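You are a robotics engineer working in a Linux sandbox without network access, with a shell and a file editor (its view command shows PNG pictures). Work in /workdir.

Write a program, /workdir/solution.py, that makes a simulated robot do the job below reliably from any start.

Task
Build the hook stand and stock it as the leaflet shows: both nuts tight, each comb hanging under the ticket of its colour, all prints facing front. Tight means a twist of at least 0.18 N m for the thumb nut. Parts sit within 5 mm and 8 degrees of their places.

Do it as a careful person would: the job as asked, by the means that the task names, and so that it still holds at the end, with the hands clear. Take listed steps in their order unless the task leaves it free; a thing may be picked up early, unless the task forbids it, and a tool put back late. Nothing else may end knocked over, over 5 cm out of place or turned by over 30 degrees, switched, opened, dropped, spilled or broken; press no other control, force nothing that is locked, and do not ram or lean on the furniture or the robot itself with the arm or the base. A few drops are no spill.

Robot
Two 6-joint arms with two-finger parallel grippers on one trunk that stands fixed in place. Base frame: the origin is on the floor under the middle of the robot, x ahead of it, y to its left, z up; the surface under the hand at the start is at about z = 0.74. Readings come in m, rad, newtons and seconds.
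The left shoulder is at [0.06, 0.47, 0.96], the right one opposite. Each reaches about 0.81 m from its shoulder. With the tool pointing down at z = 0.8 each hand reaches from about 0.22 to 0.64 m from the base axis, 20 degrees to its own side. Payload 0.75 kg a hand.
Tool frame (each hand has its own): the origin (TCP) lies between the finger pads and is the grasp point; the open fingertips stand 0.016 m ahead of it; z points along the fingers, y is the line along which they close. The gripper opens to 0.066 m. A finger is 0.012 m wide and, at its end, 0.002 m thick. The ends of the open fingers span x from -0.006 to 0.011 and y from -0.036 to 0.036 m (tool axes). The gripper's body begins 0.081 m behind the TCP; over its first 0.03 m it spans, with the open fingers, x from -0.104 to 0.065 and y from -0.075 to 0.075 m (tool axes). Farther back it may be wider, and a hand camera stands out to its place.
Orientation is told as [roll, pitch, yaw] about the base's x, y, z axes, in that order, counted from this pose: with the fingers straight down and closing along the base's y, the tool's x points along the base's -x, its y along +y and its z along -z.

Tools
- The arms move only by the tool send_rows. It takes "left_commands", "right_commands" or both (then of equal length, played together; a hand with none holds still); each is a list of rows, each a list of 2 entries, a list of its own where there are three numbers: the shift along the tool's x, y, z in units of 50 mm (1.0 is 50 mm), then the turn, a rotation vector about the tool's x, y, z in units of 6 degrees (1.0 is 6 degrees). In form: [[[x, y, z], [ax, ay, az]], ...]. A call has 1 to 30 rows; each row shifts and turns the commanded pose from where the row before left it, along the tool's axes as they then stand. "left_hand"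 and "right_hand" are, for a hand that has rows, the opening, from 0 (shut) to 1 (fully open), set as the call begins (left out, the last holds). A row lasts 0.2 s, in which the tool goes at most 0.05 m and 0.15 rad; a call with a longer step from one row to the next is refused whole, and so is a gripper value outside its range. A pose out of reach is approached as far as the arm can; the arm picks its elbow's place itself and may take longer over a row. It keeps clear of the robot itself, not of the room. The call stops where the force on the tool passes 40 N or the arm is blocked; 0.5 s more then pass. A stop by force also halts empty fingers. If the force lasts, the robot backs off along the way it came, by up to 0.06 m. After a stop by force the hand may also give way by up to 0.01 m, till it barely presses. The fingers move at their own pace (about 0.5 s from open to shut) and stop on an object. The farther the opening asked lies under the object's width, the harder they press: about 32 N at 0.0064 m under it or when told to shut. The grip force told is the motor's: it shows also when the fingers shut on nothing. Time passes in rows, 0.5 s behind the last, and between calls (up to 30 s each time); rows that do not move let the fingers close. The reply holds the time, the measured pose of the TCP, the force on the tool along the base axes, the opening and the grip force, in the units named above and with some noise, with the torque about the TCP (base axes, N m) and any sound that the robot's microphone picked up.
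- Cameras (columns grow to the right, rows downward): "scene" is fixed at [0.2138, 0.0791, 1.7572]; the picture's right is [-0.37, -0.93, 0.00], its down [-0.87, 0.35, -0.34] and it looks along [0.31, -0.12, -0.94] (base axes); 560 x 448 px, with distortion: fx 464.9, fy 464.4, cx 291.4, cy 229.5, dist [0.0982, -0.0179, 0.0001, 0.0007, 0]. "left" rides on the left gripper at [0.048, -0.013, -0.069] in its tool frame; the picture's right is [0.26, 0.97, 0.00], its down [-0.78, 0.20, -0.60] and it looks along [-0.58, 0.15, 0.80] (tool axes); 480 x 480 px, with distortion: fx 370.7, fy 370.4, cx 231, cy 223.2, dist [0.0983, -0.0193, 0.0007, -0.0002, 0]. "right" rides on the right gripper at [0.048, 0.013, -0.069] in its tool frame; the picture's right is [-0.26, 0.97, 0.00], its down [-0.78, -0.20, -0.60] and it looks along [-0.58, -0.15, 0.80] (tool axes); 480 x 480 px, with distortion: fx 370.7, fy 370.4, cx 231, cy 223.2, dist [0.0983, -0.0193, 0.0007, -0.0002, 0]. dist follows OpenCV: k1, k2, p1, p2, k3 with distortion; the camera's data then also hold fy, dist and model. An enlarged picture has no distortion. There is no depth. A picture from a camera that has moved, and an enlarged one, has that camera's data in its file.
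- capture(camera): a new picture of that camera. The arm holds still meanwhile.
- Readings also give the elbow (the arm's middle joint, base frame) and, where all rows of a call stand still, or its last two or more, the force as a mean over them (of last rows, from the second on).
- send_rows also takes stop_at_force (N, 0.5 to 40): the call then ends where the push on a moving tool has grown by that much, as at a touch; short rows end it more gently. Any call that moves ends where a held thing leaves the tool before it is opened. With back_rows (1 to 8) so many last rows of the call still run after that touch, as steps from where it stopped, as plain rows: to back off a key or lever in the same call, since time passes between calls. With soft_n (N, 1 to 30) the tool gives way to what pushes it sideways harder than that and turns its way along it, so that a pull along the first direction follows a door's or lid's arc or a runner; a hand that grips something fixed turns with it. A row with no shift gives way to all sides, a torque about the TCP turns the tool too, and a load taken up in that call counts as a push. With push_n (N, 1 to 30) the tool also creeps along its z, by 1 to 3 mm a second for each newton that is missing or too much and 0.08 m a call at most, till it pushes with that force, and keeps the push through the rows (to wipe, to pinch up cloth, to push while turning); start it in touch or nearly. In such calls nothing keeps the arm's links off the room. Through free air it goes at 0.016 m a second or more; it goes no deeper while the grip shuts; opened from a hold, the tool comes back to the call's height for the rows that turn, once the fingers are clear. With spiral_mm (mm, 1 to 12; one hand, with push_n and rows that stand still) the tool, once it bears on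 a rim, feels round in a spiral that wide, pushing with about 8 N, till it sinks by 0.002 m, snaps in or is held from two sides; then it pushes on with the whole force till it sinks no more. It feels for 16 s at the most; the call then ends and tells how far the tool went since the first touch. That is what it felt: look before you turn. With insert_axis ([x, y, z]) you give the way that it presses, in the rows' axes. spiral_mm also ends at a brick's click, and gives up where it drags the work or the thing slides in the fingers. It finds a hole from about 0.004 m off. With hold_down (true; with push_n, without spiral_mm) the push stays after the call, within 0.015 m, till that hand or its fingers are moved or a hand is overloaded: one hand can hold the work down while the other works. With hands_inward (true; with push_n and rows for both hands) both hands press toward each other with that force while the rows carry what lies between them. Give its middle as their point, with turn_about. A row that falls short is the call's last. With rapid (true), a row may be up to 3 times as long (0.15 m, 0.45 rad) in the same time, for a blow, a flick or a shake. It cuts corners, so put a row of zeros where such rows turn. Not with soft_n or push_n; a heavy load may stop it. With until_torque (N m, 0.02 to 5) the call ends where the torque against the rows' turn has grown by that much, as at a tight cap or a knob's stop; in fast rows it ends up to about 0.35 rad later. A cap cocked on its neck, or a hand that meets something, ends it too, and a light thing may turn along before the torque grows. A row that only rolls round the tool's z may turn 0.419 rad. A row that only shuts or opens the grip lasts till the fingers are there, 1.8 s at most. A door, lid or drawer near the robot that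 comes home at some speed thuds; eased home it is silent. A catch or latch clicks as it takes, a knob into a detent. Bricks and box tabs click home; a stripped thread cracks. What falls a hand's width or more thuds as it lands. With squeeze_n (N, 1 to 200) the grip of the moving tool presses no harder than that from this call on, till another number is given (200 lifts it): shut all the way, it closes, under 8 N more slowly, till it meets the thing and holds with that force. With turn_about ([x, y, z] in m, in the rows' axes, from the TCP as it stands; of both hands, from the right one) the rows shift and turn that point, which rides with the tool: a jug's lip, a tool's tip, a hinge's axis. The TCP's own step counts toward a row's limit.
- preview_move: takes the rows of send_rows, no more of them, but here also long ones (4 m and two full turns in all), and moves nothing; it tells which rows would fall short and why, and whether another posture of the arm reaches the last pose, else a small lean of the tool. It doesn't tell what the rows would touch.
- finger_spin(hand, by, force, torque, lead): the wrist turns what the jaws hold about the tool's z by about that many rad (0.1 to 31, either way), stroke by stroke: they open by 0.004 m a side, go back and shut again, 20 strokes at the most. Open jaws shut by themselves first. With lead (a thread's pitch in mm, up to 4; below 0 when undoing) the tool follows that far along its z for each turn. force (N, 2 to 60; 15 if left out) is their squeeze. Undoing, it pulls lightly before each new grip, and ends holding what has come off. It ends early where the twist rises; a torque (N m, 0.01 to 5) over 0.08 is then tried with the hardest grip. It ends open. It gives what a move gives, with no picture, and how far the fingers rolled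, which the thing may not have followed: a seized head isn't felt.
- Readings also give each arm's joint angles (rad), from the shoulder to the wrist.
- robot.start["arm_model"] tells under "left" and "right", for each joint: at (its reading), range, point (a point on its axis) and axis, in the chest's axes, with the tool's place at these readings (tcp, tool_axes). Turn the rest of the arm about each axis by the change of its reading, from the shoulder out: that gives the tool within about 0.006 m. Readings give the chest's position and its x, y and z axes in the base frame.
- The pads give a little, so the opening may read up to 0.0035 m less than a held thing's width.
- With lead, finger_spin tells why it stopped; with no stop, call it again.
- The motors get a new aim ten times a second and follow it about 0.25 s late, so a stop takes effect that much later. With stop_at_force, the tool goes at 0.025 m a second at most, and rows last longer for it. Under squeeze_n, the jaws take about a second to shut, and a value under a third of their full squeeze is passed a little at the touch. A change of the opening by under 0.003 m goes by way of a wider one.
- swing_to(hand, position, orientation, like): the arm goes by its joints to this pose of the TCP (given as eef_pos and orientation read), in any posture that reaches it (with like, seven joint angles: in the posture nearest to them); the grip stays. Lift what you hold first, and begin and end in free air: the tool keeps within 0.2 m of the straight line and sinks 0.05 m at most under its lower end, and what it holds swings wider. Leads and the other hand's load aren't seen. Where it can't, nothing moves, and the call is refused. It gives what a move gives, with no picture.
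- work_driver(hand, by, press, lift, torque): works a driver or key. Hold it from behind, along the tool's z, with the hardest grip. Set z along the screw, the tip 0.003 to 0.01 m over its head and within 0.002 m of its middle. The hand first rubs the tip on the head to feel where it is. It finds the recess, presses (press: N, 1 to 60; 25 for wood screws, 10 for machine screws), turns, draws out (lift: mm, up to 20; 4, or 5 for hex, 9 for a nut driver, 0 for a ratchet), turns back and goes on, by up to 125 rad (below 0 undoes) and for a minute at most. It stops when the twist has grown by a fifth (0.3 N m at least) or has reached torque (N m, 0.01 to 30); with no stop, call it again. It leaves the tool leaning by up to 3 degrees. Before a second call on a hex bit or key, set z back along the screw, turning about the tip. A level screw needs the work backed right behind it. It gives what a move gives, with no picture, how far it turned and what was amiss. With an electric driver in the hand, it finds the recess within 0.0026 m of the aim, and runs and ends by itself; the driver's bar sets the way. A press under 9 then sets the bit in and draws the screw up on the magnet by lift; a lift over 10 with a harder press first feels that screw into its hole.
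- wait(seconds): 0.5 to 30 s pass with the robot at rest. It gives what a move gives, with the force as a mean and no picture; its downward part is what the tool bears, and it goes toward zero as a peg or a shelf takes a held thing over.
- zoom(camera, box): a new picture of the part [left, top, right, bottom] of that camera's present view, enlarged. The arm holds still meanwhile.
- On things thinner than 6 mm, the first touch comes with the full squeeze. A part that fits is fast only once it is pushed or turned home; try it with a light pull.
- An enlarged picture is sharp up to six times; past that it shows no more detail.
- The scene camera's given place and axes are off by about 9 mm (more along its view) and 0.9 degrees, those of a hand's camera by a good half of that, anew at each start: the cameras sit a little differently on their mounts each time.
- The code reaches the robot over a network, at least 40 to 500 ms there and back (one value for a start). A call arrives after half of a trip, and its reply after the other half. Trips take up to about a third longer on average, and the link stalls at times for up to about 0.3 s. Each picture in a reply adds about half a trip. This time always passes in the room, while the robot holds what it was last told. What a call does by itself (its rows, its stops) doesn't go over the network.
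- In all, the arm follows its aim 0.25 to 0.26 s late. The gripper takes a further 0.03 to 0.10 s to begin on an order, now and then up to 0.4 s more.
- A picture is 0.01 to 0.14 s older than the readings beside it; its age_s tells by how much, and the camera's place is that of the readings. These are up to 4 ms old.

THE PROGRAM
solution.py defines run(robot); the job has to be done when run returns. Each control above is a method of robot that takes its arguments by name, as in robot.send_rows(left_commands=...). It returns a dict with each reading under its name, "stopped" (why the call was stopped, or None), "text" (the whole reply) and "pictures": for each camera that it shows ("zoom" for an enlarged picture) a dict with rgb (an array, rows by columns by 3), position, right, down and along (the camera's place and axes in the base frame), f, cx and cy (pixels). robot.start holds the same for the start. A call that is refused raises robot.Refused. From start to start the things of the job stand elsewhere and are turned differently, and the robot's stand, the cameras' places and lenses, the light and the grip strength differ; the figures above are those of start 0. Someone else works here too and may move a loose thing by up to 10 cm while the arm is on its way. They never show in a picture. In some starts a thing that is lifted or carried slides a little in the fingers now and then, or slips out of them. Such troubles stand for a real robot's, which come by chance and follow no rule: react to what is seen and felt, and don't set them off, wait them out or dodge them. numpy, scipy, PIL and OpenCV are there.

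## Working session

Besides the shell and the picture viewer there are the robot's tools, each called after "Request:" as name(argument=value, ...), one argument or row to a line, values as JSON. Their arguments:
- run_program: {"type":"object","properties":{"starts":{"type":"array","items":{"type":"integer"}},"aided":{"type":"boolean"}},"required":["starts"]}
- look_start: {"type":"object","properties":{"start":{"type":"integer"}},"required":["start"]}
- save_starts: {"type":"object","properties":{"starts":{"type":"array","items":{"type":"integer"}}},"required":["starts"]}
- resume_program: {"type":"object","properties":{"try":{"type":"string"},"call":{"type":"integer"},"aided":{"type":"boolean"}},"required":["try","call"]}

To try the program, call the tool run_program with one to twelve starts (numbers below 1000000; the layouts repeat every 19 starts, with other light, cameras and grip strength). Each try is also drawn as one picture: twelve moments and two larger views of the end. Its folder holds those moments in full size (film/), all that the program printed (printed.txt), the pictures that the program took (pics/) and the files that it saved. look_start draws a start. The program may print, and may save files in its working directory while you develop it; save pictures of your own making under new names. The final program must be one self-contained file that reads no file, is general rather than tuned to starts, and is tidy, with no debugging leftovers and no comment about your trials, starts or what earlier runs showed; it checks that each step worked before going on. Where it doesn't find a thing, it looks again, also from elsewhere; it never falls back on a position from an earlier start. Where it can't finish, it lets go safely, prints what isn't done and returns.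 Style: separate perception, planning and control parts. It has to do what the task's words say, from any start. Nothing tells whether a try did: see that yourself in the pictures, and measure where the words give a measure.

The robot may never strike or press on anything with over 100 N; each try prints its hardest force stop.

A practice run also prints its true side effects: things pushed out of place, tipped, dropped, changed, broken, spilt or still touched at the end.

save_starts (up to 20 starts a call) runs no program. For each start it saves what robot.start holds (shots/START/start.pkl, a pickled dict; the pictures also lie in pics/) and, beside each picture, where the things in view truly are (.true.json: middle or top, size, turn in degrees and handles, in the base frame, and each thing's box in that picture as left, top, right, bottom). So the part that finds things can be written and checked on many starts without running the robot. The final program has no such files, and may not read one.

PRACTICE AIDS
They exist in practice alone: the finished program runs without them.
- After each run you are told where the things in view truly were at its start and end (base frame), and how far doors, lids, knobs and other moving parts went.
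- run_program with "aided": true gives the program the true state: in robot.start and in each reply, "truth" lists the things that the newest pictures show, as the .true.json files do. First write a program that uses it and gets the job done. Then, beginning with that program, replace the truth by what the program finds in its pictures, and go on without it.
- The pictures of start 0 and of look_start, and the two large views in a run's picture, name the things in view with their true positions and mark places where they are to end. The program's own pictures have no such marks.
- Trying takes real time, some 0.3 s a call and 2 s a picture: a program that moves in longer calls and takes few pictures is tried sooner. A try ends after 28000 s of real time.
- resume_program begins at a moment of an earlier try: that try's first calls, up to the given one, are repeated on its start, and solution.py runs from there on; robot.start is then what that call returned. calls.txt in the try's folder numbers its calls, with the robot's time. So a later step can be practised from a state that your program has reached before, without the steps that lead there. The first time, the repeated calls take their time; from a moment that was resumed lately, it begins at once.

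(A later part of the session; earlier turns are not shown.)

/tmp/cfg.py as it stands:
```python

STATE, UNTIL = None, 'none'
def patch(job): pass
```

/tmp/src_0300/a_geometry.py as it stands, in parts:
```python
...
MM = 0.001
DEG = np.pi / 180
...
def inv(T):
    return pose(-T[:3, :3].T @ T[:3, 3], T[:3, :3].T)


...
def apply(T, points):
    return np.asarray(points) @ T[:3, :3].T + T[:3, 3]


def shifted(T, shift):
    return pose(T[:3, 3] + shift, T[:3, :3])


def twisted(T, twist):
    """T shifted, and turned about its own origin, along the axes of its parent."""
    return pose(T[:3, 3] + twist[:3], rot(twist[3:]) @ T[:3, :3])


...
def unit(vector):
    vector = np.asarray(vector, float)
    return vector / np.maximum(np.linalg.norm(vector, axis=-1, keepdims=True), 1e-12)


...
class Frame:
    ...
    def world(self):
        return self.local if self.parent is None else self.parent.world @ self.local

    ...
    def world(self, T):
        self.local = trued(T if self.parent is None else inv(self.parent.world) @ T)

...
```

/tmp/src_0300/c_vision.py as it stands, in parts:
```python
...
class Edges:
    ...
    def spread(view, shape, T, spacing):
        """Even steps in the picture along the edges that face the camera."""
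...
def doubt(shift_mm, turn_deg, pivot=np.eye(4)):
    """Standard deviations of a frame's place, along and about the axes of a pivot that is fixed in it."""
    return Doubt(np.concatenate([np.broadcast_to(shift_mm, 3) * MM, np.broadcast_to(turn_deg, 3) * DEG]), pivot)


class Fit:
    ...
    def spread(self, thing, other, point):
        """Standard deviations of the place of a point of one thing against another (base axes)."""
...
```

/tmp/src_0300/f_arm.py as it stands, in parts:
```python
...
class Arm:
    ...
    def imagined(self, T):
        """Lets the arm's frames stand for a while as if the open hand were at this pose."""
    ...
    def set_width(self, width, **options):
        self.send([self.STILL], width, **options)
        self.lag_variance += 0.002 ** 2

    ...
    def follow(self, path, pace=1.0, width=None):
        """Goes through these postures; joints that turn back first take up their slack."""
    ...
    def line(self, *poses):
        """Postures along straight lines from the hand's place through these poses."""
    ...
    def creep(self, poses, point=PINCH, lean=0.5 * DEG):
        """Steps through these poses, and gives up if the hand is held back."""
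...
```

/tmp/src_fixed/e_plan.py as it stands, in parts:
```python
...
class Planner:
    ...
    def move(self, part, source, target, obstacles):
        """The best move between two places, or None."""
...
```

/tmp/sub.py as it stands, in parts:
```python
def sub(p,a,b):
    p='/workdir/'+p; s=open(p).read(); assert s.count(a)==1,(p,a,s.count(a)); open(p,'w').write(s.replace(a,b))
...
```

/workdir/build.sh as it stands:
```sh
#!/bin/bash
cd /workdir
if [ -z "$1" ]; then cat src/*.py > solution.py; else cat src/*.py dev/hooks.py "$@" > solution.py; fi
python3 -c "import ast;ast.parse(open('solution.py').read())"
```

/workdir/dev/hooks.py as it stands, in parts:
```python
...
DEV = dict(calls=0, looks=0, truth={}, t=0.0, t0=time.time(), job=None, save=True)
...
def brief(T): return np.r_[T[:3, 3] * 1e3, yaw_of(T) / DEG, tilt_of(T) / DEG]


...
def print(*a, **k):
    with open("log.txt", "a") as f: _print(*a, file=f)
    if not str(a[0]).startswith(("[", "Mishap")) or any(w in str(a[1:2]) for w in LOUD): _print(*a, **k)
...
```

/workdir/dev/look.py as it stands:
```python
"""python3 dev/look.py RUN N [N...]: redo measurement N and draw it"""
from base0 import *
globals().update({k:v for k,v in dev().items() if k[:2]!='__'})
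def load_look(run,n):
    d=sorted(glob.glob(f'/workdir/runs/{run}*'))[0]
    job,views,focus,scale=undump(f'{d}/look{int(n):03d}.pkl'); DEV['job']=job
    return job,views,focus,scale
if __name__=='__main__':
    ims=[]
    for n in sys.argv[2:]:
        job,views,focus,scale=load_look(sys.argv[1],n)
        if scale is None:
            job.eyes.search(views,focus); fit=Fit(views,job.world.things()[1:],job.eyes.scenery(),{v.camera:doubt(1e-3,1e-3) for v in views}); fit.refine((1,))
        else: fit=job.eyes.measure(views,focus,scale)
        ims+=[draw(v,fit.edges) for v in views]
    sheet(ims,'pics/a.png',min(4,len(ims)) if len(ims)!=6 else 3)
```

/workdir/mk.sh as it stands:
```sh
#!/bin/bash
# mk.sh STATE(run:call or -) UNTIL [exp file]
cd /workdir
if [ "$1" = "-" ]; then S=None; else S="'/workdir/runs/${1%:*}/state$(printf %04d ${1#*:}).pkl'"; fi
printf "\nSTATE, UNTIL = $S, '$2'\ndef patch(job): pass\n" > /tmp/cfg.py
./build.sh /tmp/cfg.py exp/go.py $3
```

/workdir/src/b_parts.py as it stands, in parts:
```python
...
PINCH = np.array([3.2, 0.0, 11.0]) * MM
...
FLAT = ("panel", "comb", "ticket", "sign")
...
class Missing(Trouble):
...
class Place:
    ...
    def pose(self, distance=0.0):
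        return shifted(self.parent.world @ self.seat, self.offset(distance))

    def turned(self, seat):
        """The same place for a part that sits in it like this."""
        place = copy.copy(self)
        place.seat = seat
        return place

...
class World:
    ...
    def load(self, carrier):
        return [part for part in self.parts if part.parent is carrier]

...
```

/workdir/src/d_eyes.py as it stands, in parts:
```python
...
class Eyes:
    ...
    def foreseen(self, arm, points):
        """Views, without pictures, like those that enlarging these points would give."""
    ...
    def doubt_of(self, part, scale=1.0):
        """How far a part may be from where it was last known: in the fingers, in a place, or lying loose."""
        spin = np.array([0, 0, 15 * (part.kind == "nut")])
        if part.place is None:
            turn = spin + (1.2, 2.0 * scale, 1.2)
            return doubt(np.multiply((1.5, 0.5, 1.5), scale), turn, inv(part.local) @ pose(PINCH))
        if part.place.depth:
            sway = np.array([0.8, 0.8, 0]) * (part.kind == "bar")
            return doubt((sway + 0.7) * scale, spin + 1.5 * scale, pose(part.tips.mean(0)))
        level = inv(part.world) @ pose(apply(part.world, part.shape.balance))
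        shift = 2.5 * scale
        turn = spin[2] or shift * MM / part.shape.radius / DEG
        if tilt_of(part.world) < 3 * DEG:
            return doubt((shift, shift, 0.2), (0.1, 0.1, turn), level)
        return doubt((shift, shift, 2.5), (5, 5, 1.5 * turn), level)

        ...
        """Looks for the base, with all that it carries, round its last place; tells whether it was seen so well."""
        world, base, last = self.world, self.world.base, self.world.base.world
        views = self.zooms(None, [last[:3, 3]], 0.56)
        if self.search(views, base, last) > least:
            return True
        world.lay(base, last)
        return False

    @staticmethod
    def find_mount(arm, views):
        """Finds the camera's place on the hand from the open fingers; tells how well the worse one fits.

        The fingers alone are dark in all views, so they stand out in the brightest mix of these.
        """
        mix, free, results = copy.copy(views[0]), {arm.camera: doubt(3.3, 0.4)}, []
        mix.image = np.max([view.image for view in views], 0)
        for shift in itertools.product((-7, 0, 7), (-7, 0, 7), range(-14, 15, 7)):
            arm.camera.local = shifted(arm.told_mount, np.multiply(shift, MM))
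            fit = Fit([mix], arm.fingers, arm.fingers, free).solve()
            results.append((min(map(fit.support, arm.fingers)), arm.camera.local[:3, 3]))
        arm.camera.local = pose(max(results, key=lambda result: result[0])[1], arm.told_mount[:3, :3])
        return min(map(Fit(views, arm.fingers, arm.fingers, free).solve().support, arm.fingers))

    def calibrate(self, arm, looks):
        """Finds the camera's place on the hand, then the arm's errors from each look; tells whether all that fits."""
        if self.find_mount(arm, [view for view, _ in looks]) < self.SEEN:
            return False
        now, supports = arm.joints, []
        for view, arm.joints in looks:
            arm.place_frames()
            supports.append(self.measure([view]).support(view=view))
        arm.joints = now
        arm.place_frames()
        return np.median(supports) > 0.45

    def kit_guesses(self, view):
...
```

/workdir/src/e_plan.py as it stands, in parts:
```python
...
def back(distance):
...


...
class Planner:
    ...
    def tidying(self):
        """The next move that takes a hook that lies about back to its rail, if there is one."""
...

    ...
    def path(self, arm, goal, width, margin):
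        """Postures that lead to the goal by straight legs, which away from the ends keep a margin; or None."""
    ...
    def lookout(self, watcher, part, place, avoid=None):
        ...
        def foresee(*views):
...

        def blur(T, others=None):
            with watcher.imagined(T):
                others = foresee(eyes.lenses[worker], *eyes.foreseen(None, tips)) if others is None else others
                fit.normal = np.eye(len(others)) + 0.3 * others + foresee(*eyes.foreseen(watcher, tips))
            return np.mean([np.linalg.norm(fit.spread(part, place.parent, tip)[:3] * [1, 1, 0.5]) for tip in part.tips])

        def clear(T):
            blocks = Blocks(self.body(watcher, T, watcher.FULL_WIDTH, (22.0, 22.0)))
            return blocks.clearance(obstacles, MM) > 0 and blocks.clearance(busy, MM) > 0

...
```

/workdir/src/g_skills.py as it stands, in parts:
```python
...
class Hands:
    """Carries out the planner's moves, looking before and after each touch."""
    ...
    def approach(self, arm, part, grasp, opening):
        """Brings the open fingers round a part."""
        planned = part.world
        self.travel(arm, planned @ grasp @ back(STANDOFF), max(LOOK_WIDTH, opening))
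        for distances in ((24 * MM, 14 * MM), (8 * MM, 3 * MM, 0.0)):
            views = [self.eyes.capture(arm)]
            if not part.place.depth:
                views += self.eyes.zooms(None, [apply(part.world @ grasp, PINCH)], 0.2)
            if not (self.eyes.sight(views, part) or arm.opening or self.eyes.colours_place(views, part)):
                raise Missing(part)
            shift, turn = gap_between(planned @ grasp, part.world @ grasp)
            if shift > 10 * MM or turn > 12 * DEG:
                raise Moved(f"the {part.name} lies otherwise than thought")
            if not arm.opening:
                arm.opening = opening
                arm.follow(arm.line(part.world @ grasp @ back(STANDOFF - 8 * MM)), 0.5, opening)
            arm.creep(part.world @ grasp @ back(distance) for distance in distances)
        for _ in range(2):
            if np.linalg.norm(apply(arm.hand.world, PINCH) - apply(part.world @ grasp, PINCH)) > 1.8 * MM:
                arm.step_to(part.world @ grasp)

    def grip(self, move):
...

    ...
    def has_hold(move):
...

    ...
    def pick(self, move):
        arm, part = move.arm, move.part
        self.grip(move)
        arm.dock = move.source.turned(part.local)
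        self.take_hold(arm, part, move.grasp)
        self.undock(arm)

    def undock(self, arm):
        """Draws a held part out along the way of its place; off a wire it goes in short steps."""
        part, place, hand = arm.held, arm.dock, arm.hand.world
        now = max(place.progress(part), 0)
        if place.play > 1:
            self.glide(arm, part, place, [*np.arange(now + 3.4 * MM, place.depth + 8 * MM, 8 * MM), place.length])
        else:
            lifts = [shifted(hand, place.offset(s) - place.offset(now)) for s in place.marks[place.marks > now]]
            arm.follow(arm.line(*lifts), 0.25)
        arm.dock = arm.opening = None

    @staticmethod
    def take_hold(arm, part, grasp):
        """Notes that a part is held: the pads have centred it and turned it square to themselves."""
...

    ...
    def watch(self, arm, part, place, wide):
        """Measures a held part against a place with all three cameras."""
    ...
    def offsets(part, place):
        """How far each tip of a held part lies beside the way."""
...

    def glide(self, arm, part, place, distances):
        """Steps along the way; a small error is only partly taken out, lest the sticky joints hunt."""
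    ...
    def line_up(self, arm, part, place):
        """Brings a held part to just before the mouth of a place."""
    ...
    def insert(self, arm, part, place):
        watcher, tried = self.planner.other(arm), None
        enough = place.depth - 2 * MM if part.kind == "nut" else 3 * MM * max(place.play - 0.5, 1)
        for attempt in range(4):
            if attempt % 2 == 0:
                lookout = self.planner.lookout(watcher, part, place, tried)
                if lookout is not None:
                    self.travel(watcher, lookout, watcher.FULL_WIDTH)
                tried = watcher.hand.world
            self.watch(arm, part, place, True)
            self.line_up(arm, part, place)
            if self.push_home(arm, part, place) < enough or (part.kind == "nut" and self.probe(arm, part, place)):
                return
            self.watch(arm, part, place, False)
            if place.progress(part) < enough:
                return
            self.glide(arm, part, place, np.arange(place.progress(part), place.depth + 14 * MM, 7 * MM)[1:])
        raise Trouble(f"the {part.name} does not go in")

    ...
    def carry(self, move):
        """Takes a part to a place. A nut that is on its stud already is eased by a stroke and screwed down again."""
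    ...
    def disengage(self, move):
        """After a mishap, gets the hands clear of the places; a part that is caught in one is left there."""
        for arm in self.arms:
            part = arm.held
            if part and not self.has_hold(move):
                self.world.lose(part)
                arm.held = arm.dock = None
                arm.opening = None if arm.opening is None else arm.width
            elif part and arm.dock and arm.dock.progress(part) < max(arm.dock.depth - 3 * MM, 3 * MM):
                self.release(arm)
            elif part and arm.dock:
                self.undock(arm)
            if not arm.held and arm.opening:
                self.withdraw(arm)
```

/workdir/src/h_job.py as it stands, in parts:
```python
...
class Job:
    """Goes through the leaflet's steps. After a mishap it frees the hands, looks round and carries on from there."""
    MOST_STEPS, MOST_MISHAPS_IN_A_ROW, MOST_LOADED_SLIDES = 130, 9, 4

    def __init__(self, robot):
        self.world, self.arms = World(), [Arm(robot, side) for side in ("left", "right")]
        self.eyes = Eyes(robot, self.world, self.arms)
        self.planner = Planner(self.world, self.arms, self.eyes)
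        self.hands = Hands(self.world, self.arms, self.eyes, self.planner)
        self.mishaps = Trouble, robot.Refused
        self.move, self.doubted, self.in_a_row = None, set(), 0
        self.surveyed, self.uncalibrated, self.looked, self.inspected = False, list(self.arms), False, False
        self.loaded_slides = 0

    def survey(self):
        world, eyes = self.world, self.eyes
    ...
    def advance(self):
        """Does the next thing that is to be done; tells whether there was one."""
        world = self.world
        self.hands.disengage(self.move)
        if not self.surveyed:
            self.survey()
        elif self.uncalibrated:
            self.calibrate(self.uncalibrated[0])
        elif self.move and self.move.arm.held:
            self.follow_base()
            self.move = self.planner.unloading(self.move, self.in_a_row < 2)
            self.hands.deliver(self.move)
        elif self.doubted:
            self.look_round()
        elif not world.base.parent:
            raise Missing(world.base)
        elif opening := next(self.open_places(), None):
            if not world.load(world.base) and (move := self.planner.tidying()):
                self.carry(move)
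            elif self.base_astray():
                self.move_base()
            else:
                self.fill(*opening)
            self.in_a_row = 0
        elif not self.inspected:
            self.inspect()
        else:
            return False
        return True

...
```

```bash
cd /workdir && sed -n 403,500p runs/045_start34/log.txt | cut -c1-230
```

```text
[394 597s 636r] CARRY panel left cost 0.78 width 3 open [21. 21.] from [512.6 337.6 746.   90.3   0. ] to [423.4 -28.  754.3  -0.5   0.3] depth 18 z [ 5.   0.  -8.7] [ 0.  -5.  -8.7] xz -0.5 strain 0.39 0.27
[394 597s 637r]   path left 2 0.02 0.2s
[397 604s 640r]  look61 x1.0 154_left:0.78/263 | panel:0.62/87 | left hand [-1.  -0.3  0.   0.1 -0.   0.1]; panel [ 0.  -0.   0.   0.1 -0.2 -0. ] 0.3s
[399 606s 641r]    step err [ 0.3 -0.6 -0.9] 0.5d lag [ -2.  -19.4   5.3  -2.4  15.   -9.2] F [-9.9  3.1  1.3] 
[400 607s 642r]    step err [ 1.  -0.6  0.4] 0.5d lag [ -2.1 -20.2   7.3  -0.7  14.1 -11.5] F [-9.4  3.4  2.6] 
[401 607s 643r]  look62 x1.0 155_left:0.61/270 | panel:0.38/110 | left hand [-0.6 -0.   0.1  0.1 -0.1  0. ] 0.3s
[401 607s 643r]  look63 x3.5 155_left:0.66/256 | panel:0.50/77 | left hand [-0.2  0.2 -0.  -0.  -0.  -0.1]; panel [ 0.  -0.4  0.   4.1  5.   0.2] 0.3s
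[401 607s 643r] TROUBLE Moved('the panel lies otherwise than thought') ['carry:2656', 'pick:2423', 'grip:2378', 'approach:2367']
Mishap: the panel lies otherwise than thought.
[402 608s 644r]   width 21.0 -> 21.3 force 0.1
[403 610s 645r]  route panel 0.51 0.1s
[403 610s 645r] CARRY panel left cost 0.51 width 3 open [21. 21.] from [512.6 337.2 746.   90.5   6.4] to [423.4 -28.  754.3  -0.5   0.3] depth 18 z [ 4.2  0.7 -9. ] [ 0.  -5.  -8.7] xz -0.4 strain 0.00 0.26
[403 610s 645r]   path left 1 0.02 0.0s
[405 611s 646r]  look64 x1.0 156_left:0.65/301 | panel:0.53/94 | left hand [-0.9 -0.8  0.3  0.   0.   0.1]; panel [-0.1  0.4  0.  -3.9  0.5  2.3] 0.2s
[405 611s 647r]  look65 x3.5 156_left:0.75/303 | panel:0.57/112 | left hand [ 0.2  0.  -0.2  0.  -0.  -0. ]; panel [ 1.   0.2  0.  -4.  -4.6  0.1] 0.3s
[407 614s 648r]    step err [ 0.3 -0.5  0.1] 0.3d lag [ -0.3 -23.1   5.7  -2.5  19.5  -8. ] F [-10.7   3.9   0.5] 
[408 615s 648r]    step err [-0.3 -0.8  0. ] 0.5d lag [  0.9 -23.    5.4  -4.5  19.7  -7.4] F [-11.4   3.    0.8] 
[409 615s 650r]  look66 x1.0 157_left:0.58/229 | panel:0.40/73 | left hand [ 0.3  0.6 -0.2 -0.  -0.  -0. ]; panel [ 0.  -0.4  0.   4.4 -0.1 -1. ] 0.2s
[409 615s 650r]  look67 x3.5 157_left:0.58/225 | panel:0.40/68 | left hand [ 0.1  0.  -0.1 -0.  -0.  -0. ]; panel [-0.1 -0.4  0.   4.6 -3.2 -2. ] 0.3s
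[410 616s 651r]    step err [ 0.6 -0.2  0. ] 0.1d lag [  1.1 -23.5   7.   -5.1  18.2  -7.4] F [-11.2   5.1  -0.4] 
[411 617s 651r]    step err [-0.3  0.8 -1.8] 0.5d lag [  0.8 -26.3  11.1  -4.8  14.6  -8.2] F [-10.3   3.1   1.1] 
[412 618s 652r]    step err [-0.3  0.5  0. ] 0.2d lag [  1.  -26.1  10.8  -7.   13.8  -6.9] F [ 2.7 -2.1  5.1] 
[413 619s 652r]   truth dotted back panel [520. 328. 812.] 0.0 2 moved 2
[413 619s 652r]   width 0.0 -> 2.2 force 33.0
[414 621s 654r]   truth dotted back panel [523. 328. 856.] 1.0 7 moved 44
[414 621s 654r]   path right 1 0.02 0.2s
[415 626s 656r]   truth dotted back panel [524. 328. 858.] 1.0 7 moved 2
[415 626s 657r]   path left 3 0.02 0.7s
[416 628s 658r]   truth dotted back panel [502. 336. 944.] 1.0 7 moved 89
[417 633s 661r]   truth dotted back panel [ 315.   60. 1081.] -92.0 10 moved 360
[418 636s 662r]   truth dotted back panel [394. -31. 843.] -91.0 11 moved 267
[418 636s 668r]   lookout [ 147.6 -123.9  247.4] 5.4s
[418 636s 668r]   path right 1 0.02 0.2s
[425 647s 683r]  look68 x1.0 158_zoom:0.66/105 159_zoom:0.68/431 160_zoom:0.62/515 161_zoom:0.52/415 162_right:0.68/490 163_left:0.76/250 | panel:0.25/397 base:0.71/1108 | left hand [-0.1  0.4  0.2 -0.  -0.1 -0.1]; right hand [-1.
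[425 647s 687r]  look69 x3.5 158_zoom:0.67/105 159_zoom:0.64/445 160_zoom:0.69/526 161_zoom:0.65/416 162_right:0.79/488 163_left:0.78/250 | panel:0.60/423 | left hand [ 0.   0.1 -0.6 -0.1 -0.  -0. ]; right hand [-0.3 -0.3 -0.1  0.
[425 647s 687r]   watch: s 70.0 off [  2.9 -16.  -34.7  -6.4 -13.    3.6] turn 8.7 spread [1.3 1.1 2.  0.6 1.  0.5]
[426 657s 692r]   truth dotted back panel [415. -25. 851.] -89.0 1 moved 23
[426 657s 692r]    step err [-0.9  1.  -6.1] 0.7d lag [  4.9 -24.1  -8.1 -14.4   8.9 -14. ] F [-14.   18.1  -3.9] s 48.0 off [-0.1  1.  -4.7 -0.9  1.  -7.5]
[427 658s 692r]   truth dotted back panel [425. -26. 855.] -89.0 2 moved 11
[427 658s 692r]    step err [ 0.4  0.  -0.8] 0.1d lag [  4.4 -23.7 -11.1 -13.7  12.  -16.1] F [-16.5  17.2  -4.2] s 36.8 off [ 0.5  0.  -0.   0.2  0.   0.2]
[428 659s 693r]   truth dotted back panel [426. -25. 851.] -89.0 1 moved 4
[428 659s 693r]    step err [ 1.  -0.9  2.4] 0.3d lag [  4.4 -23.7  -6.6 -14.5   9.9 -14.7] F [  8.8 -10.7   6.6] s 33.0 off [ 1.1 -0.9 -0.3  1.2 -0.9  0.4]
[429 660s 694r]   truth dotted back panel [424. -27. 847.] -90.0 2 moved 5
[429 660s 694r]    step err [-1.6 -5.4  2.1] 0.9d lag [  8.  -22.5  -7.1 -12.8  13.7 -16.9] F [  9.2 -13.3   8.1] s 28.3 off [-0.2 -5.6 -1.5 -2.5 -5.6  1.4]
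[430 661s 694r]   truth dotted back panel [423. -28. 846.] -90.0 3 moved 2
[430 661s 694r]    step err [-2.8 -6.6  3.9] 1.0d lag [ 10.  -21.2  -6.6 -10.   16.3 -18.6] F [  5.9 -13.    8.9] s 27.0 off [-1.5 -6.7 -1.9 -4.  -6.6  1.9]
[431 662s 695r]   truth dotted back panel [423. -29. 843.] -90.0 4 moved 3
[431 662s 695r]    step err [-2.7 -9.4  3.1] 1.3d lag [ 12.3 -19.8  -7.7  -6.7  22.7 -19.5] F [ 13.1 -23.7  12.4] s 24.3 off [-2.  -9.5 -2.9 -3.4 -9.4  2.8]
[432 662s 696r] TROUBLE Trouble('something is in the way of the left hand') ['insert:2538', 'line_up:2483', 'glide:2477', 'creep:2293']
Mishap: something is in the way of the left hand.
[433 665s 697r]   truth dotted back panel [387. -27. 857.] -90.0 4 moved 16
[434 665s 702r]  search70 base 0.86 [381.1 -27.5 739.6  -0.7   0.5] 3.5s
[434 665s 703r]   path left 3 0.02 0.5s
[435 671s 705r]   truth dotted back panel [ 356.   16. 1005.] -90.0 4 moved 97
[436 676s 708r]   truth dotted back panel [ 464.  344. 1001.] 1.0 4 moved 69
[437 678s 709r]   truth dotted back panel [509. 324. 853.] 1.0 5 moved 16
[437 678s 709r]   lookout False 0.3s
[441 678s 714r]  look71 x1.0 165_zoom:0.62/188 166_zoom:0.21/79 167_right:0.78/418 168_left:0.71/234 | panel:0.41/280 | left hand [-0.8 -1.2  0.4  0.3 -0.   0.2]; right hand [ 0.4 -0.5 -0.2  0.   0.  -0.1]; panel [ 1.4 -1.2  0.1 -
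[441 678s 715r]  look72 x3.5 165_zoom:0.85/133 166_zoom:0.56/101 167_right:0.77/416 168_left:0.64/215 | panel:0.55/232 | left hand [ 0.1 -0.  -0.2 -0.  -0.   0. ]; right hand [ 0.  -0.2 -0.2  0.   0.  -0. ]; panel [-2.  -0.2 11.7 
[441 678s 715r]   watch: s 31.5 off [ 8.9 -2.5 -6.8  8.5 -5.5  6.8] turn 3.1 spread [ 9.6  5.4 24.4  0.4  5.9  1.4]
[442 682s 717r]   truth dotted back panel [506. 327. 851.] 1.0 7 moved 5
[442 682s 717r]    step err [ 1.6 -0.4  0.2] 0.4d lag [  6.1 -23.1   4.8  -5.3  23.2  -8. ] F [-12.4   4.1  -1.7] s 29.8 off [ 1.6 -0.3 -1.   1.6 -0.6  0.8]
[446 682s 721r]  look73 x1.0 169_zoom:0.81/196 170_zoom:0.50/104 171_zoom:0.58/475 172_left:0.67/288 | panel:0.52/324 | left hand [ 0.4  0.3  0.4  0.   0.1 -0.2]; right hand [ 0.  -0.1  0.1  0.  -0.   0. ]; panel [ 6.1 -0.2 -2.3 -
[446 682s 722r]  look74 x3.5 169_zoom:0.80/208 170_zoom:0.54/94 171_zoom:0.57/490 172_left:0.66/261 | panel:0.53/338 | left hand [-0.1  0.4  0.1 -0.1  0.  -0. ]; right hand [ 0.  -0.1  0.1 -0.  -0.   0. ]; panel [10.2  0.3 -0.4 -0
[446 682s 722r]   watch: s 31.0 off [-4.7 -1.   6.5 -5.   0.4 -6.5] turn 2.9 spread [3.4 0.7 1.5 0.3 2.2 0.5]
[447 685s 724r]   truth dotted back panel [506. 330. 850.] 1.0 5 moved 3
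[447 685s 724r]    step err [-2.2  1.6 -0.6] 0.6d lag [  2.5 -23.5   5.8   1.1  18.1 -15. ] F [13.9 -4.1 -1.1] s 29.3 off [-2.2  1.6  1.5 -2.2  1.7 -1.3]
[448 686s 724r]   truth dotted back panel [506. 329. 848.] 1.0 5 moved 2
[448 686s 724r]    step err [-1.2  0.9 -0.8] 0.3d lag [  1.6 -24.1   6.1   2.5  16.2 -16.5] F [-1.9  0.7  3.5] s 27.5 off [-1.2  0.8  0.7 -1.2  1.  -0.7]
[449 687s 725r]   truth dotted back panel [507. 328. 847.] 1.0 5 moved 2
[449 687s 725r]    step err [-0.2  0.2 -0.3] 0.2d lag [  1.4 -25.    7.3   3.   14.8 -16.9] F [ 1.8 -1.   4.5] s 26.3 off [-0.2  0.1  0.4 -0.2  0.3 -0.5]
[450 688s 725r]   truth dotted back panel [508. 328. 844.] 1.0 5 moved 3
[450 688s 725r]    step err [ 0.2 -0.4  0.3] 0.2d lag [  1.4 -25.1   7.9   3.2  14.4 -17. ] F [1.4 0.7 4.8] s 23.5 off [ 0.2 -0.5  0.5  0.2 -0.4 -0.4]
[451 689s 726r]    step err [ 0.6 -0.1  1.6] 0.2d lag [  1.4 -24.8   8.9   3.8  13.5 -18.7] F [ 0.7 -1.1  5.8] s 22.3 off [ 0.9 -0.   0.2  0.9 -1.  -0.5]
[452 690s 727r]   truth dotted back panel [509. 328. 841.] 1.0 4 moved 3
[452 690s 727r]    step err [ 0.8 -0.   1.8] 0.2d lag [  1.4 -24.5   9.9   3.1  12.7 -18.7] F [ 1.5 -0.6  5.2] s 21.0 off [ 2.1  0.3 -0.1  2.1 -0.9 -0. ]
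[453 690s 727r]   truth dotted back panel [509. 329. 839.] 0.0 4 moved 2
[453 690s 727r]    step err [-0.   0.6  0.8] 0.3d lag [  1.4 -23.8   9.2   1.5  13.2 -17.9] F [ 0.4 -0.2  4.9] s 18.8 off [ 2.6  1.4 -0.5  2.6 -0.   0.6]
[454 691s 728r]   truth dotted back panel [510. 329. 831.] 0.0 4 moved 8
[454 691s 728r]    step err [0.2 0.5 0.8] 0.4d lag [  1.4 -23.3   8.8  -0.2  13.6 -17.4] F [ 2.2 -0.3  5. ] s 10.5 off [ 3.4  2.8 -1.   3.4  0.7  1.2]
[455 692s 728r]   truth dotted back panel [508. 329. 825.] 0.0 6 moved 6
[455 692s 728r]    step err [0.5 0.  2.8] 0.3d lag [  1.4 -21.6   8.9   0.2  13.5 -18.1] F [ 2.7 -0.9  7.9] s 4.5 off [ 4.5  2.6 -1.8  4.5  0.3  1.6]
[456 693s 729r]    step err [ 0.1 -0.1  3.4] 0.1d lag [  1.4 -20.2   9.8   0.4  11.6 -18.2] F [-4.2  0.5  8.5] s 4.3 off [ 4.9  2.3 -1.9  4.9  0.2  2. ]
[457 694s 729r]   truth dotted back panel [510. 329. 825.] 0.0 6 moved 2
[457 694s 729r]    step err [ 2.  -0.2  5.7] 0.7d lag [  2.5 -18.1  11.1  -1.9  10.7 -17.1] F [ 2.1 -1.1 13.3] s 4.0 off [ 8.5  2.7 -3.6  8.4  0.2  3.5]
[458 694s 730r]   truth dotted back panel [512. 329. 825.] 0.0 6 moved 2
[458 694s 730r]    step err [ 2.2 -0.7  8.8] 0.8d lag [  2.5 -14.6  13.   -2.4   8.8 -18.3] F [-1.3 -0.3 16.2] s 3.8 off [12.6  2.6 -5.3 12.3 -1.2  5.4]
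[463 695s 734r]  look75 x1.0 173_zoom:0.77/126 174_zoom:0.48/85 175_zoom:0.64/471 176_left:0.65/250 | panel:0.42/207 | left hand [-0.5  0.4 -0.1 -0.  -0.1  0.1]; right hand [ 0.5 -0.8 -0.3  0.1  0.1  0. ]; panel [ 3.6  0.1 -0.4  0
[463 695s 735r]  look76 x3.5 173_zoom:0.74/131 174_zoom:0.87/70 175_zoom:0.65/478 176_left:0.59/303 | panel:0.64/201 | left hand [ 0.3  0.6 -0.4 -0.2  0.  -0.1]; right hand [ 0.4 -0.4 -0.4  0.   0.1 -0. ]; panel [23.2  4.2  7.4 -0
[463 695s 735r]   watch: s -10.0 off [ -4.3   5.5  10.7  -5.6   5.7 -15.4] turn 5.8 spread [3.1 5.2 8.9 2.1 3.2 0.9]
[464 699s 737r]   width 21.0 -> 21.1 force 0.0
[470 700s 742r]  look77 x1.0 177_zoom:0.78/154 178_zoom:0.76/117 179_zoom:0.71/135 180_left:0.70/260 181_zoom:0.65/476 | panel:0.70/356 | left hand [ 0.4 -0.2  0.2  0.1 -0.  -0. ]; right hand [ 0.1  0.1 -0.2 -0.   0.1 -0. ]; panel
[470 700s 742r] CHECKPOINT 470 
[471 700s 745r]  search78 base 0.89 [381.1 -27.3 739.9  -0.6   0.5] 1.4s
[471 700s 746r]   path left 1 0.02 0.1s
[472 707s 747r]   path right 1 0.02 0.2s
[480 712s 754r] CHECKPOINT 480 
[480 712s 754r]  route panel 1.95 0.1s
```

```bash
cat > /tmp/w/u1.py <<'EOF'
import sys,re,time; sys.path.insert(0,'/workdir/dev')
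from look import *
for n in (52,53,54):
    job,views,focus,scale=load_look('045_start34',n); a=job.arms[0]
    print(n,'pinch',apply(a.hand.world,PINCH)*1e3,a.hand.world[:3,2],'w',a.width*1e3,a.held and brief(a.held.world), apply(job.move.grasp,PINCH)*1e3)
EOF
cd /workdir && python3 /tmp/w/u1.py; grep -c . runs/045_start34/printed.txt; grep -h "left the tool\|slip" runs/04[45]*/log.txt | cut -c1-200 | head
```

```text
52 pinch [638.39 205.51 876.93] [ 0.64  0.01 -0.77] w 37.900000000000006 None [  0.   0. 122.]
53 pinch [617.09 213.1  900.45] [ 0.52 -0.09 -0.85] w 7.3 None [  0.   0. 122.]
54 pinch [610.61 229.52 906.57] [ 0.51 -0.08 -0.86] w 0.0 None [  0.   0. 122.]
9
[105 239s 266r] STOPPED send_rows stopped in row 1 (right hand): the held thing left the tool; the commanded pose is now the measured one
[105 239s 266r] TROUBLE Trouble('the right arm was stopped: stopped in row 1 (right hand): the held thing left the tool; the commanded pose is now the measured one') ['grip:2364', 'shut:2215', 'set_wi
Mishap: the right arm was stopped: stopped in row 1 (right hand): the held thing left the tool; the commanded pose is now the measured one.
[179 260s 275r] STOPPED send_rows stopped in row 1 (right hand): the held thing left the tool; the commanded pose is now the measured one
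[287 410s 401r] STOPPED send_rows stopped in row 3 (left hand): the held thing left the tool; the commanded pose is now the measured one
[124 184s 204r] STOPPED send_rows stopped in row 1 (left hand): the held thing left the tool; the commanded pose is now the measured one
[124 184s 204r] TROUBLE Trouble('the left arm was stopped: stopped in row 1 (left hand): the held thing left the tool; the commanded pose is now the measured one') ['park:2353', 'go:2342', 'follow:226
Mishap: the left arm was stopped: stopped in row 1 (left hand): the held thing left the tool; the commanded pose is now the measured one.
```

```bash
cd /workdir && python3 - <<'EOF'
import sys; sys.path.insert(0,'dev')
from sub import *
# long parts in a place cannot tip along their length
sub('src/d_eyes.py','''            sway = np.array([0.8, 0.8, 0]) * (part.kind == "bar")
            return doubt((sway + 0.7) * scale, spin + 1.5 * scale, pose(part.tips.mean(0)))''',
'''            sway = np.array([0.8, 0.8, 0]) * (part.kind == "bar")
            rocking = min(1.5, MM / (np.ptp(part.tips[:, 1]) / 2 + 1e-6) / DEG)
            turn = spin + np.multiply((rocking, 1.5, rocking), scale)
            return doubt((sway + 0.7) * scale, turn, pose(part.tips.mean(0)))''')
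# no edge-on lookouts
sub('src/e_plan.py','''            with watcher.imagined(T):
                others = foresee(eyes.lenses[worker], *eyes.foreseen(None, tips)) if others is None else others
                fit.normal = np.eye(len(others)) + 0.3 * others + foresee(*eyes.foreseen(watcher, tips))
            return np.mean([np.linalg.norm(fit.spread(part, place.parent, tip)[:3] * [1, 1, 0.5]) for tip in part.tips])
''','''            with watcher.imagined(T):
                others = foresee(eyes.lenses[worker], *eyes.foreseen(None, tips)) if others is None else others
                fit.normal = np.eye(len(others)) + 0.3 * others + foresee(*eyes.foreseen(watcher, tips))
                sight = unit(tips.mean(0) - watcher.camera.world[:3, 3])
            edge_on = part.kind in FLAT and abs(sight @ place.pose()[:3, 0]) < 0.2
            spreads = [fit.spread(part, place.parent, tip)[:3] * [1, 1, 0.5] for tip in part.tips]
            return np.linalg.norm(spreads, axis=1).mean() * (1 + 3 * edge_on)
''')
# hold check after the lift
sub('src/g_skills.py','''        self.take_hold(arm, part, move.grasp)
        self.undock(arm)

    def undock(self, arm):
        """Draws a held part out along the way of its place; off a wire it goes in short steps."""
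        part, place, hand = arm.held, arm.dock, arm.hand.world
''','''        self.take_hold(arm, part, move.grasp)
        self.undock(move)

    def undock(self, move):
        """Draws a held part out along the way of its place; off a wire it goes in short steps."""
        arm, part, place, hand = move.arm, move.part, move.arm.dock, move.arm.hand.world
''')
sub('src/g_skills.py','''            arm.follow(arm.line(*lifts), 0.25)
        arm.dock = arm.opening = None
''','''            arm.follow(arm.line(*lifts), 0.25)
        if not self.has_hold(move):
            raise Missing(part)
        arm.dock = arm.opening = None
''')
sub('src/g_skills.py','''                arm.opening = None if arm.opening is None else arm.width
''','''                arm.opening = arm.opening and min(arm.width + 8 * MM, arm.opening)
''')
sub('src/g_skills.py','''                self.undock(arm)
            if not''','''                self.undock(move)
            if not''')
# look again after a large correction
sub('src/g_skills.py','''            self.watch(arm, part, place, True)
            self.line_up(arm, part, place)
''','''            self.watch(arm, part, place, True)
            if np.abs(self.offsets(part, place)).max() > 8 * MM:
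                self.glide(arm, part, place, [place.length])
                self.watch(arm, part, place, True)
            self.line_up(arm, part, place)
''')
# sign
sub('src/g_skills.py','''    @staticmethod
    def righting(arm, sign, hand, beyond):
        """Poses in which the front finger pushes a sign that leans in its slot upright, and so far beyond.

        The hand leans over more as it goes, so that its body comes no nearer to the combs.
        """
        slot = sign.place.pose()
        tip = PINCH + np.array([0, -np.sign(hand[:3, 1] @ slot[:3, 0]) * arm.opening / 2, 5 * MM])
        goal = apply(slot, np.array([beyond - 2 * MM, apply(inv(slot) @ hand, tip)[1], 28 * MM]))
        twist = np.concatenate([goal - apply(hand, tip), -10 * DEG * slot[:3, 1]])
        return [twisted(hand @ pose(tip), twist * share) @ pose(-tip) for share in (0.3, 0.6, 0.85, 1.0)]
''','''    @staticmethod
    def right(arm, sign, hand, attempt):
        """Pushes a sign that leans in its slot upright with the front finger, a little farther at each attempt.

        The hand leans over more as it goes, so that its body comes no nearer to the combs.
        If one end rests on the slot's end, the sign is first drawn toward its lower end with a light grip.
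        """
        slot, slope = sign.place.pose(), sign.world[2, 1]
        tip = PINCH + np.array([0, -np.sign(hand[:3, 1] @ slot[:3, 0]) * arm.opening / 2, 5 * MM])
        goal = apply(slot, np.array([3 * attempt * MM, apply(inv(slot) @ hand, tip)[1], 28 * MM]))
        twist = np.concatenate([goal - apply(hand, tip), -10 * DEG * slot[:3, 1]])
        way = [twisted(hand @ pose(tip), twist * share) @ pose(-tip) for share in (0.3, 0.6, 0.85, 1.0)]
        if attempt:
            arm.creep(way[0] @ back(distance * MM) for distance in (30, 18, 8, 0))
        if attempt and abs(slope) > 1.5 * DEG:
            arm.set_width(3 * MM)
            arm.creep(shifted(way[0], -np.sign(slope) * slot[:3, 1] * distance * MM) for distance in (2, 4, 6))
        arm.set_width(arm.opening)
        arm.creep(way)
''')
sub('src/g_skills.py','''                arm.opening = opening
                arm.set_width(opening)
                way = self.righting(arm, part, hand, (2 + 3 * attempt) * MM)
                arm.creep([way[0] @ back(distance * MM) for distance in (30, 18, 8) if attempt] + way)
''','''                arm.opening = opening
                self.right(arm, part, hand, attempt)
''')
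sub('src/h_job.py','''    MOST_STEPS, MOST_MISHAPS_IN_A_ROW, MOST_LOADED_SLIDES = 130, 9, 4
''','''    MOST_STEPS, MOST_MISHAPS_IN_A_ROW, MOST_LOADED_SLIDES, MOST_TIDYINGS = 130, 9, 4, 6
''')
sub('src/h_job.py','''        self.loaded_slides = 0

''','''        self.loaded_slides = self.tidyings = 0

''')
sub('src/h_job.py','''            if not world.load(world.base) and (move := self.planner.tidying()):
                self.carry(move)
''','''            if not world.load(world.base) and self.tidyings < self.MOST_TIDYINGS and (move := self.planner.tidying()):
                self.tidyings += 1
                self.carry(move)
''')
EOF
sed -n 150,260p dev/hooks.py; cat exp/go.py; ls exp
```

```text
for _n in ("insert", "set_down"):
    @wrap_(Hands, _n)
    def _(old, self, arm, part, place):
        DEV["place"] = place; return old(self, arm, part, place)


@wrap_(Hands, "watch")
def _(old, self, arm, part, place, *a):
    old(self, arm, part, place, *a)
    say(f"  watch: s {place.progress(part) * 1e3:.1f} off", self.offsets(part, place).ravel() * 1e3, f"turn {place.misfit(part)[1] / DEG:.1f}", "spread", DEV["fit"].spread(part, place.parent, part.tips[0]) * U * 10)


for _n in ("path", "lookout", "route"):
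    @wrap_(Planner, _n)
    def _(old, self, *a, _n=_n, **k):
        t = time.process_time(); r = old(self, *a, **k); t = time.process_time() - t
        if _n == "path": say("  path", a[0].side, r and len(r), a[3], f"{t:.1f}s")
        if _n == "lookout": say("  lookout", r is not None and (r @ a[0].camera.local)[:3, 3] * 1e3 - a[2].pose()[:3, 3] * 1e3, f"{t:.1f}s")
        if _n == "route": say(" route", a[0].name, r and round(r.cost, 2), f"{t:.1f}s")
        return r


def checkpoint(tag=""):
    dump(f"state{DEV['calls']:04d}.pkl", DEV["job"]); say("CHECKPOINT", DEV["calls"], tag)


def begin(robot, state=None):
    spy = Spy(robot)
    if state:
        DEV["job"] = job = undump(state, spy); DEV["calls"] = DEV["first"] = int(state[-8:-4])
        if not hasattr(job, "surveyed"):
            job.__dict__.update(move=None, doubted=set(), in_a_row=0, surveyed=True, uncalibrated=[], inspected=False)
            job.planner.failed = []
            for a in job.arms: a.dock = a.opening = None
            for p in job.world.parts: p.seated = bool(p.place and p.place.depth and p.parent is not job.world.table)
        job.mishaps = Trouble, robot.Refused
        job.__dict__.setdefault("looked", True); job.__dict__.setdefault("loaded_slides", 0)
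    else:
        DEV["job"] = job = Job(spy)
    return job


@wrap_(Job, "note")
def _(old, self, m):
    say("TROUBLE", repr(m), [f"{f.name}:{f.lineno}" for f in traceback.extract_tb(m.__traceback__) if f.name not in ("_", "<lambda>")][-4:])
    DEV["troubles"] = DEV.get("troubles", 0) + 1
    old(self, m)
    if DEV["troubles"] > DEV.get("most", 99) or self.in_a_row >= DEV.get("row", 99): raise Halt()


class Halt(Exception): pass


@wrap_(Eyes, "absent")
def _(old, self, views, part):
    r = old(self, views, part)
    if r: say("  absent", part.name)
    return r


_steer = steer
def steer(aims):
    r = _steer(aims)
    say("   steer", *[f"{a.side[0]} off {twist_between(a.hand.world, T)[[0, 1, 2, 5]] * U[[0, 1, 2, 5]]} F {np.array(a.reply[a.side + '_ft_force'])} w {a.width * 1e3:.0f}" for a, T in aims.items()])
    return r


@wrap_(Hands, "slide")
def _(old, self, moves, way):
    say("SLIDE", brief(way[0]), "to", brief(way[-1]), [(m.arm.side, np.round(apply(m.grasp, PINCH) * 1e3).tolist(), m.grasp[:3, 2].round(1).tolist()) for m in moves])
    old(self, moves, way); say(" slid to", brief(self.world.base.world))


_print = print
def print(*a, **k):
    with open("log.txt", "a") as f: _print(*a, file=f)
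    if not str(a[0]).startswith(("[", "Mishap")) or any(w in str(a[1:2]) for w in LOUD): _print(*a, **k)
LOUD = ("SOUND", "TROUBLE")


def verdict(job):
    """true places on the stand, from zooms (aided runs)"""
    w, e, seen, base = job.world, job.eyes, [], None
    if not w.base.parent: return
    for y in (150, 102, 34, -34, -102, -150):
        for z in (170, 30):
            DEV["truth"] = None; n, DEV["first"] = DEV.get("first", 0), 1e9
            e.zooms(None, [apply(w.base.world, np.array([20 if z > 50 else -50, y, z]) * MM)], 0.1) if z > 50 or y == 34 else 0; DEV["first"] = n
            t = DEV["truth"] or []
            for t in t["things"] if isinstance(t, dict) else t:
                if "centre" in t and not any(o["name"] == t["name"] and np.linalg.norm(np.subtract(o["centre"], t["centre"])) < 0.006 for o in seen): seen.append(t)
    base = next((t for t in seen if t["name"] == "hook stand base"), None)
    if not base: return
    R, rows = about_z(-(base["yaw"] + 90) * DEG), {}
    for t in seen:
        p = R @ (np.subtract(t["centre"], base["centre"]) * 1e3) + [0, 0, 22]
        if t is not base: rows.setdefault(t["name"].split()[-1], []).append((-p[1], f"{t['name'][0] if t['name'].split()[-1] in ('comb', 'ticket') else ''}{p[0]:.0f},{p[1]:.0f},{p[2]:.0f} y{(t['yaw'] - base['yaw'] + 90) % 360 - 90:.0f} t{t['tilt']}"))
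    print("TRUE base", base["centre"], base["yaw"], " | ".join(k + ": " + "; ".join(r for _, r in sorted(v)) for k, v in rows.items()))


def run(robot):
    job = begin(robot, STATE)
    patch(job)
    advance = Job.advance

    def stepping(self):
        if self.surveyed and not self.uncalibrated and not (self.move and self.move.arm.held):
            kind = next(self.open_places(), ['end'])[0]
            if kind == UNTIL and (kind != 'upright' or self.hands.near(self.world.base.world, self.planner.base_goal())): raise Halt()
        if time.time() > DEV.get('stop', 1e99): raise Halt()
        more = advance(self)
        checkpoint()
        return more
    Job.advance = stepping
    try:
        job.work()
        job.leave()
        verdict(job)
    except Halt:
        print('halted at', next(job.open_places(), ['end'])[0], 'call', DEV['calls'])
    except Exception as t:
        print("FAILED", repr(t), [f"{f.name}:{f.lineno}" for f in traceback.extract_tb(t.__traceback__) if f.name not in ("_", "<lambda>")][-5:])
    print("real", round(time.time() - DEV["t0"]), "cpu", round(time.process_time()))
e1.py
e10.py
e11.py
e2.py
e3.py
e4.py
e5.py
e6.py
e7.py
e8.py
e9.py
fr1.py
fr2.py
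go.py
lift.py
nut1.py
nut2.py
sg.py
spi.py
```

```bash
cd /workdir && cat exp/sg.py; cat > exp/sg2.py <<'EOF'
def patch(job):
    global UNTIL
    start = int(os.getcwd().split("start")[-1]); DEV.update(most=5, row=3, stop=time.time() + 1200)
    if start % 19 in (3, 15):
        UNTIL = "upright"; return
    places, insert = Job.open_places, Hands.insert
    Job.open_places = lambda self: (o for o in places(self) if o[0] == "sign")
    def off(self, arm, part, place):
        insert(self, arm, part, place.turned(shifted(place.seat, Y * (4 if start % 2 else -4) * MM)))
    Hands.insert = off
EOF
sed -i 's/job.__dict__.setdefault("loaded_slides", 0)/job.__dict__.setdefault("loaded_slides", 0); job.__dict__.setdefault("tidyings", 0)/' dev/hooks.py; ./mk.sh - none exp/sg2.py
```

```text
def patch(job):
    job.world.STEPS = ["base", "sign"]
    Job.inspect = lambda self: setattr(self, "inspected", True)
    DEV.update(most=4, row=3, stop=time.time() + 900)
```

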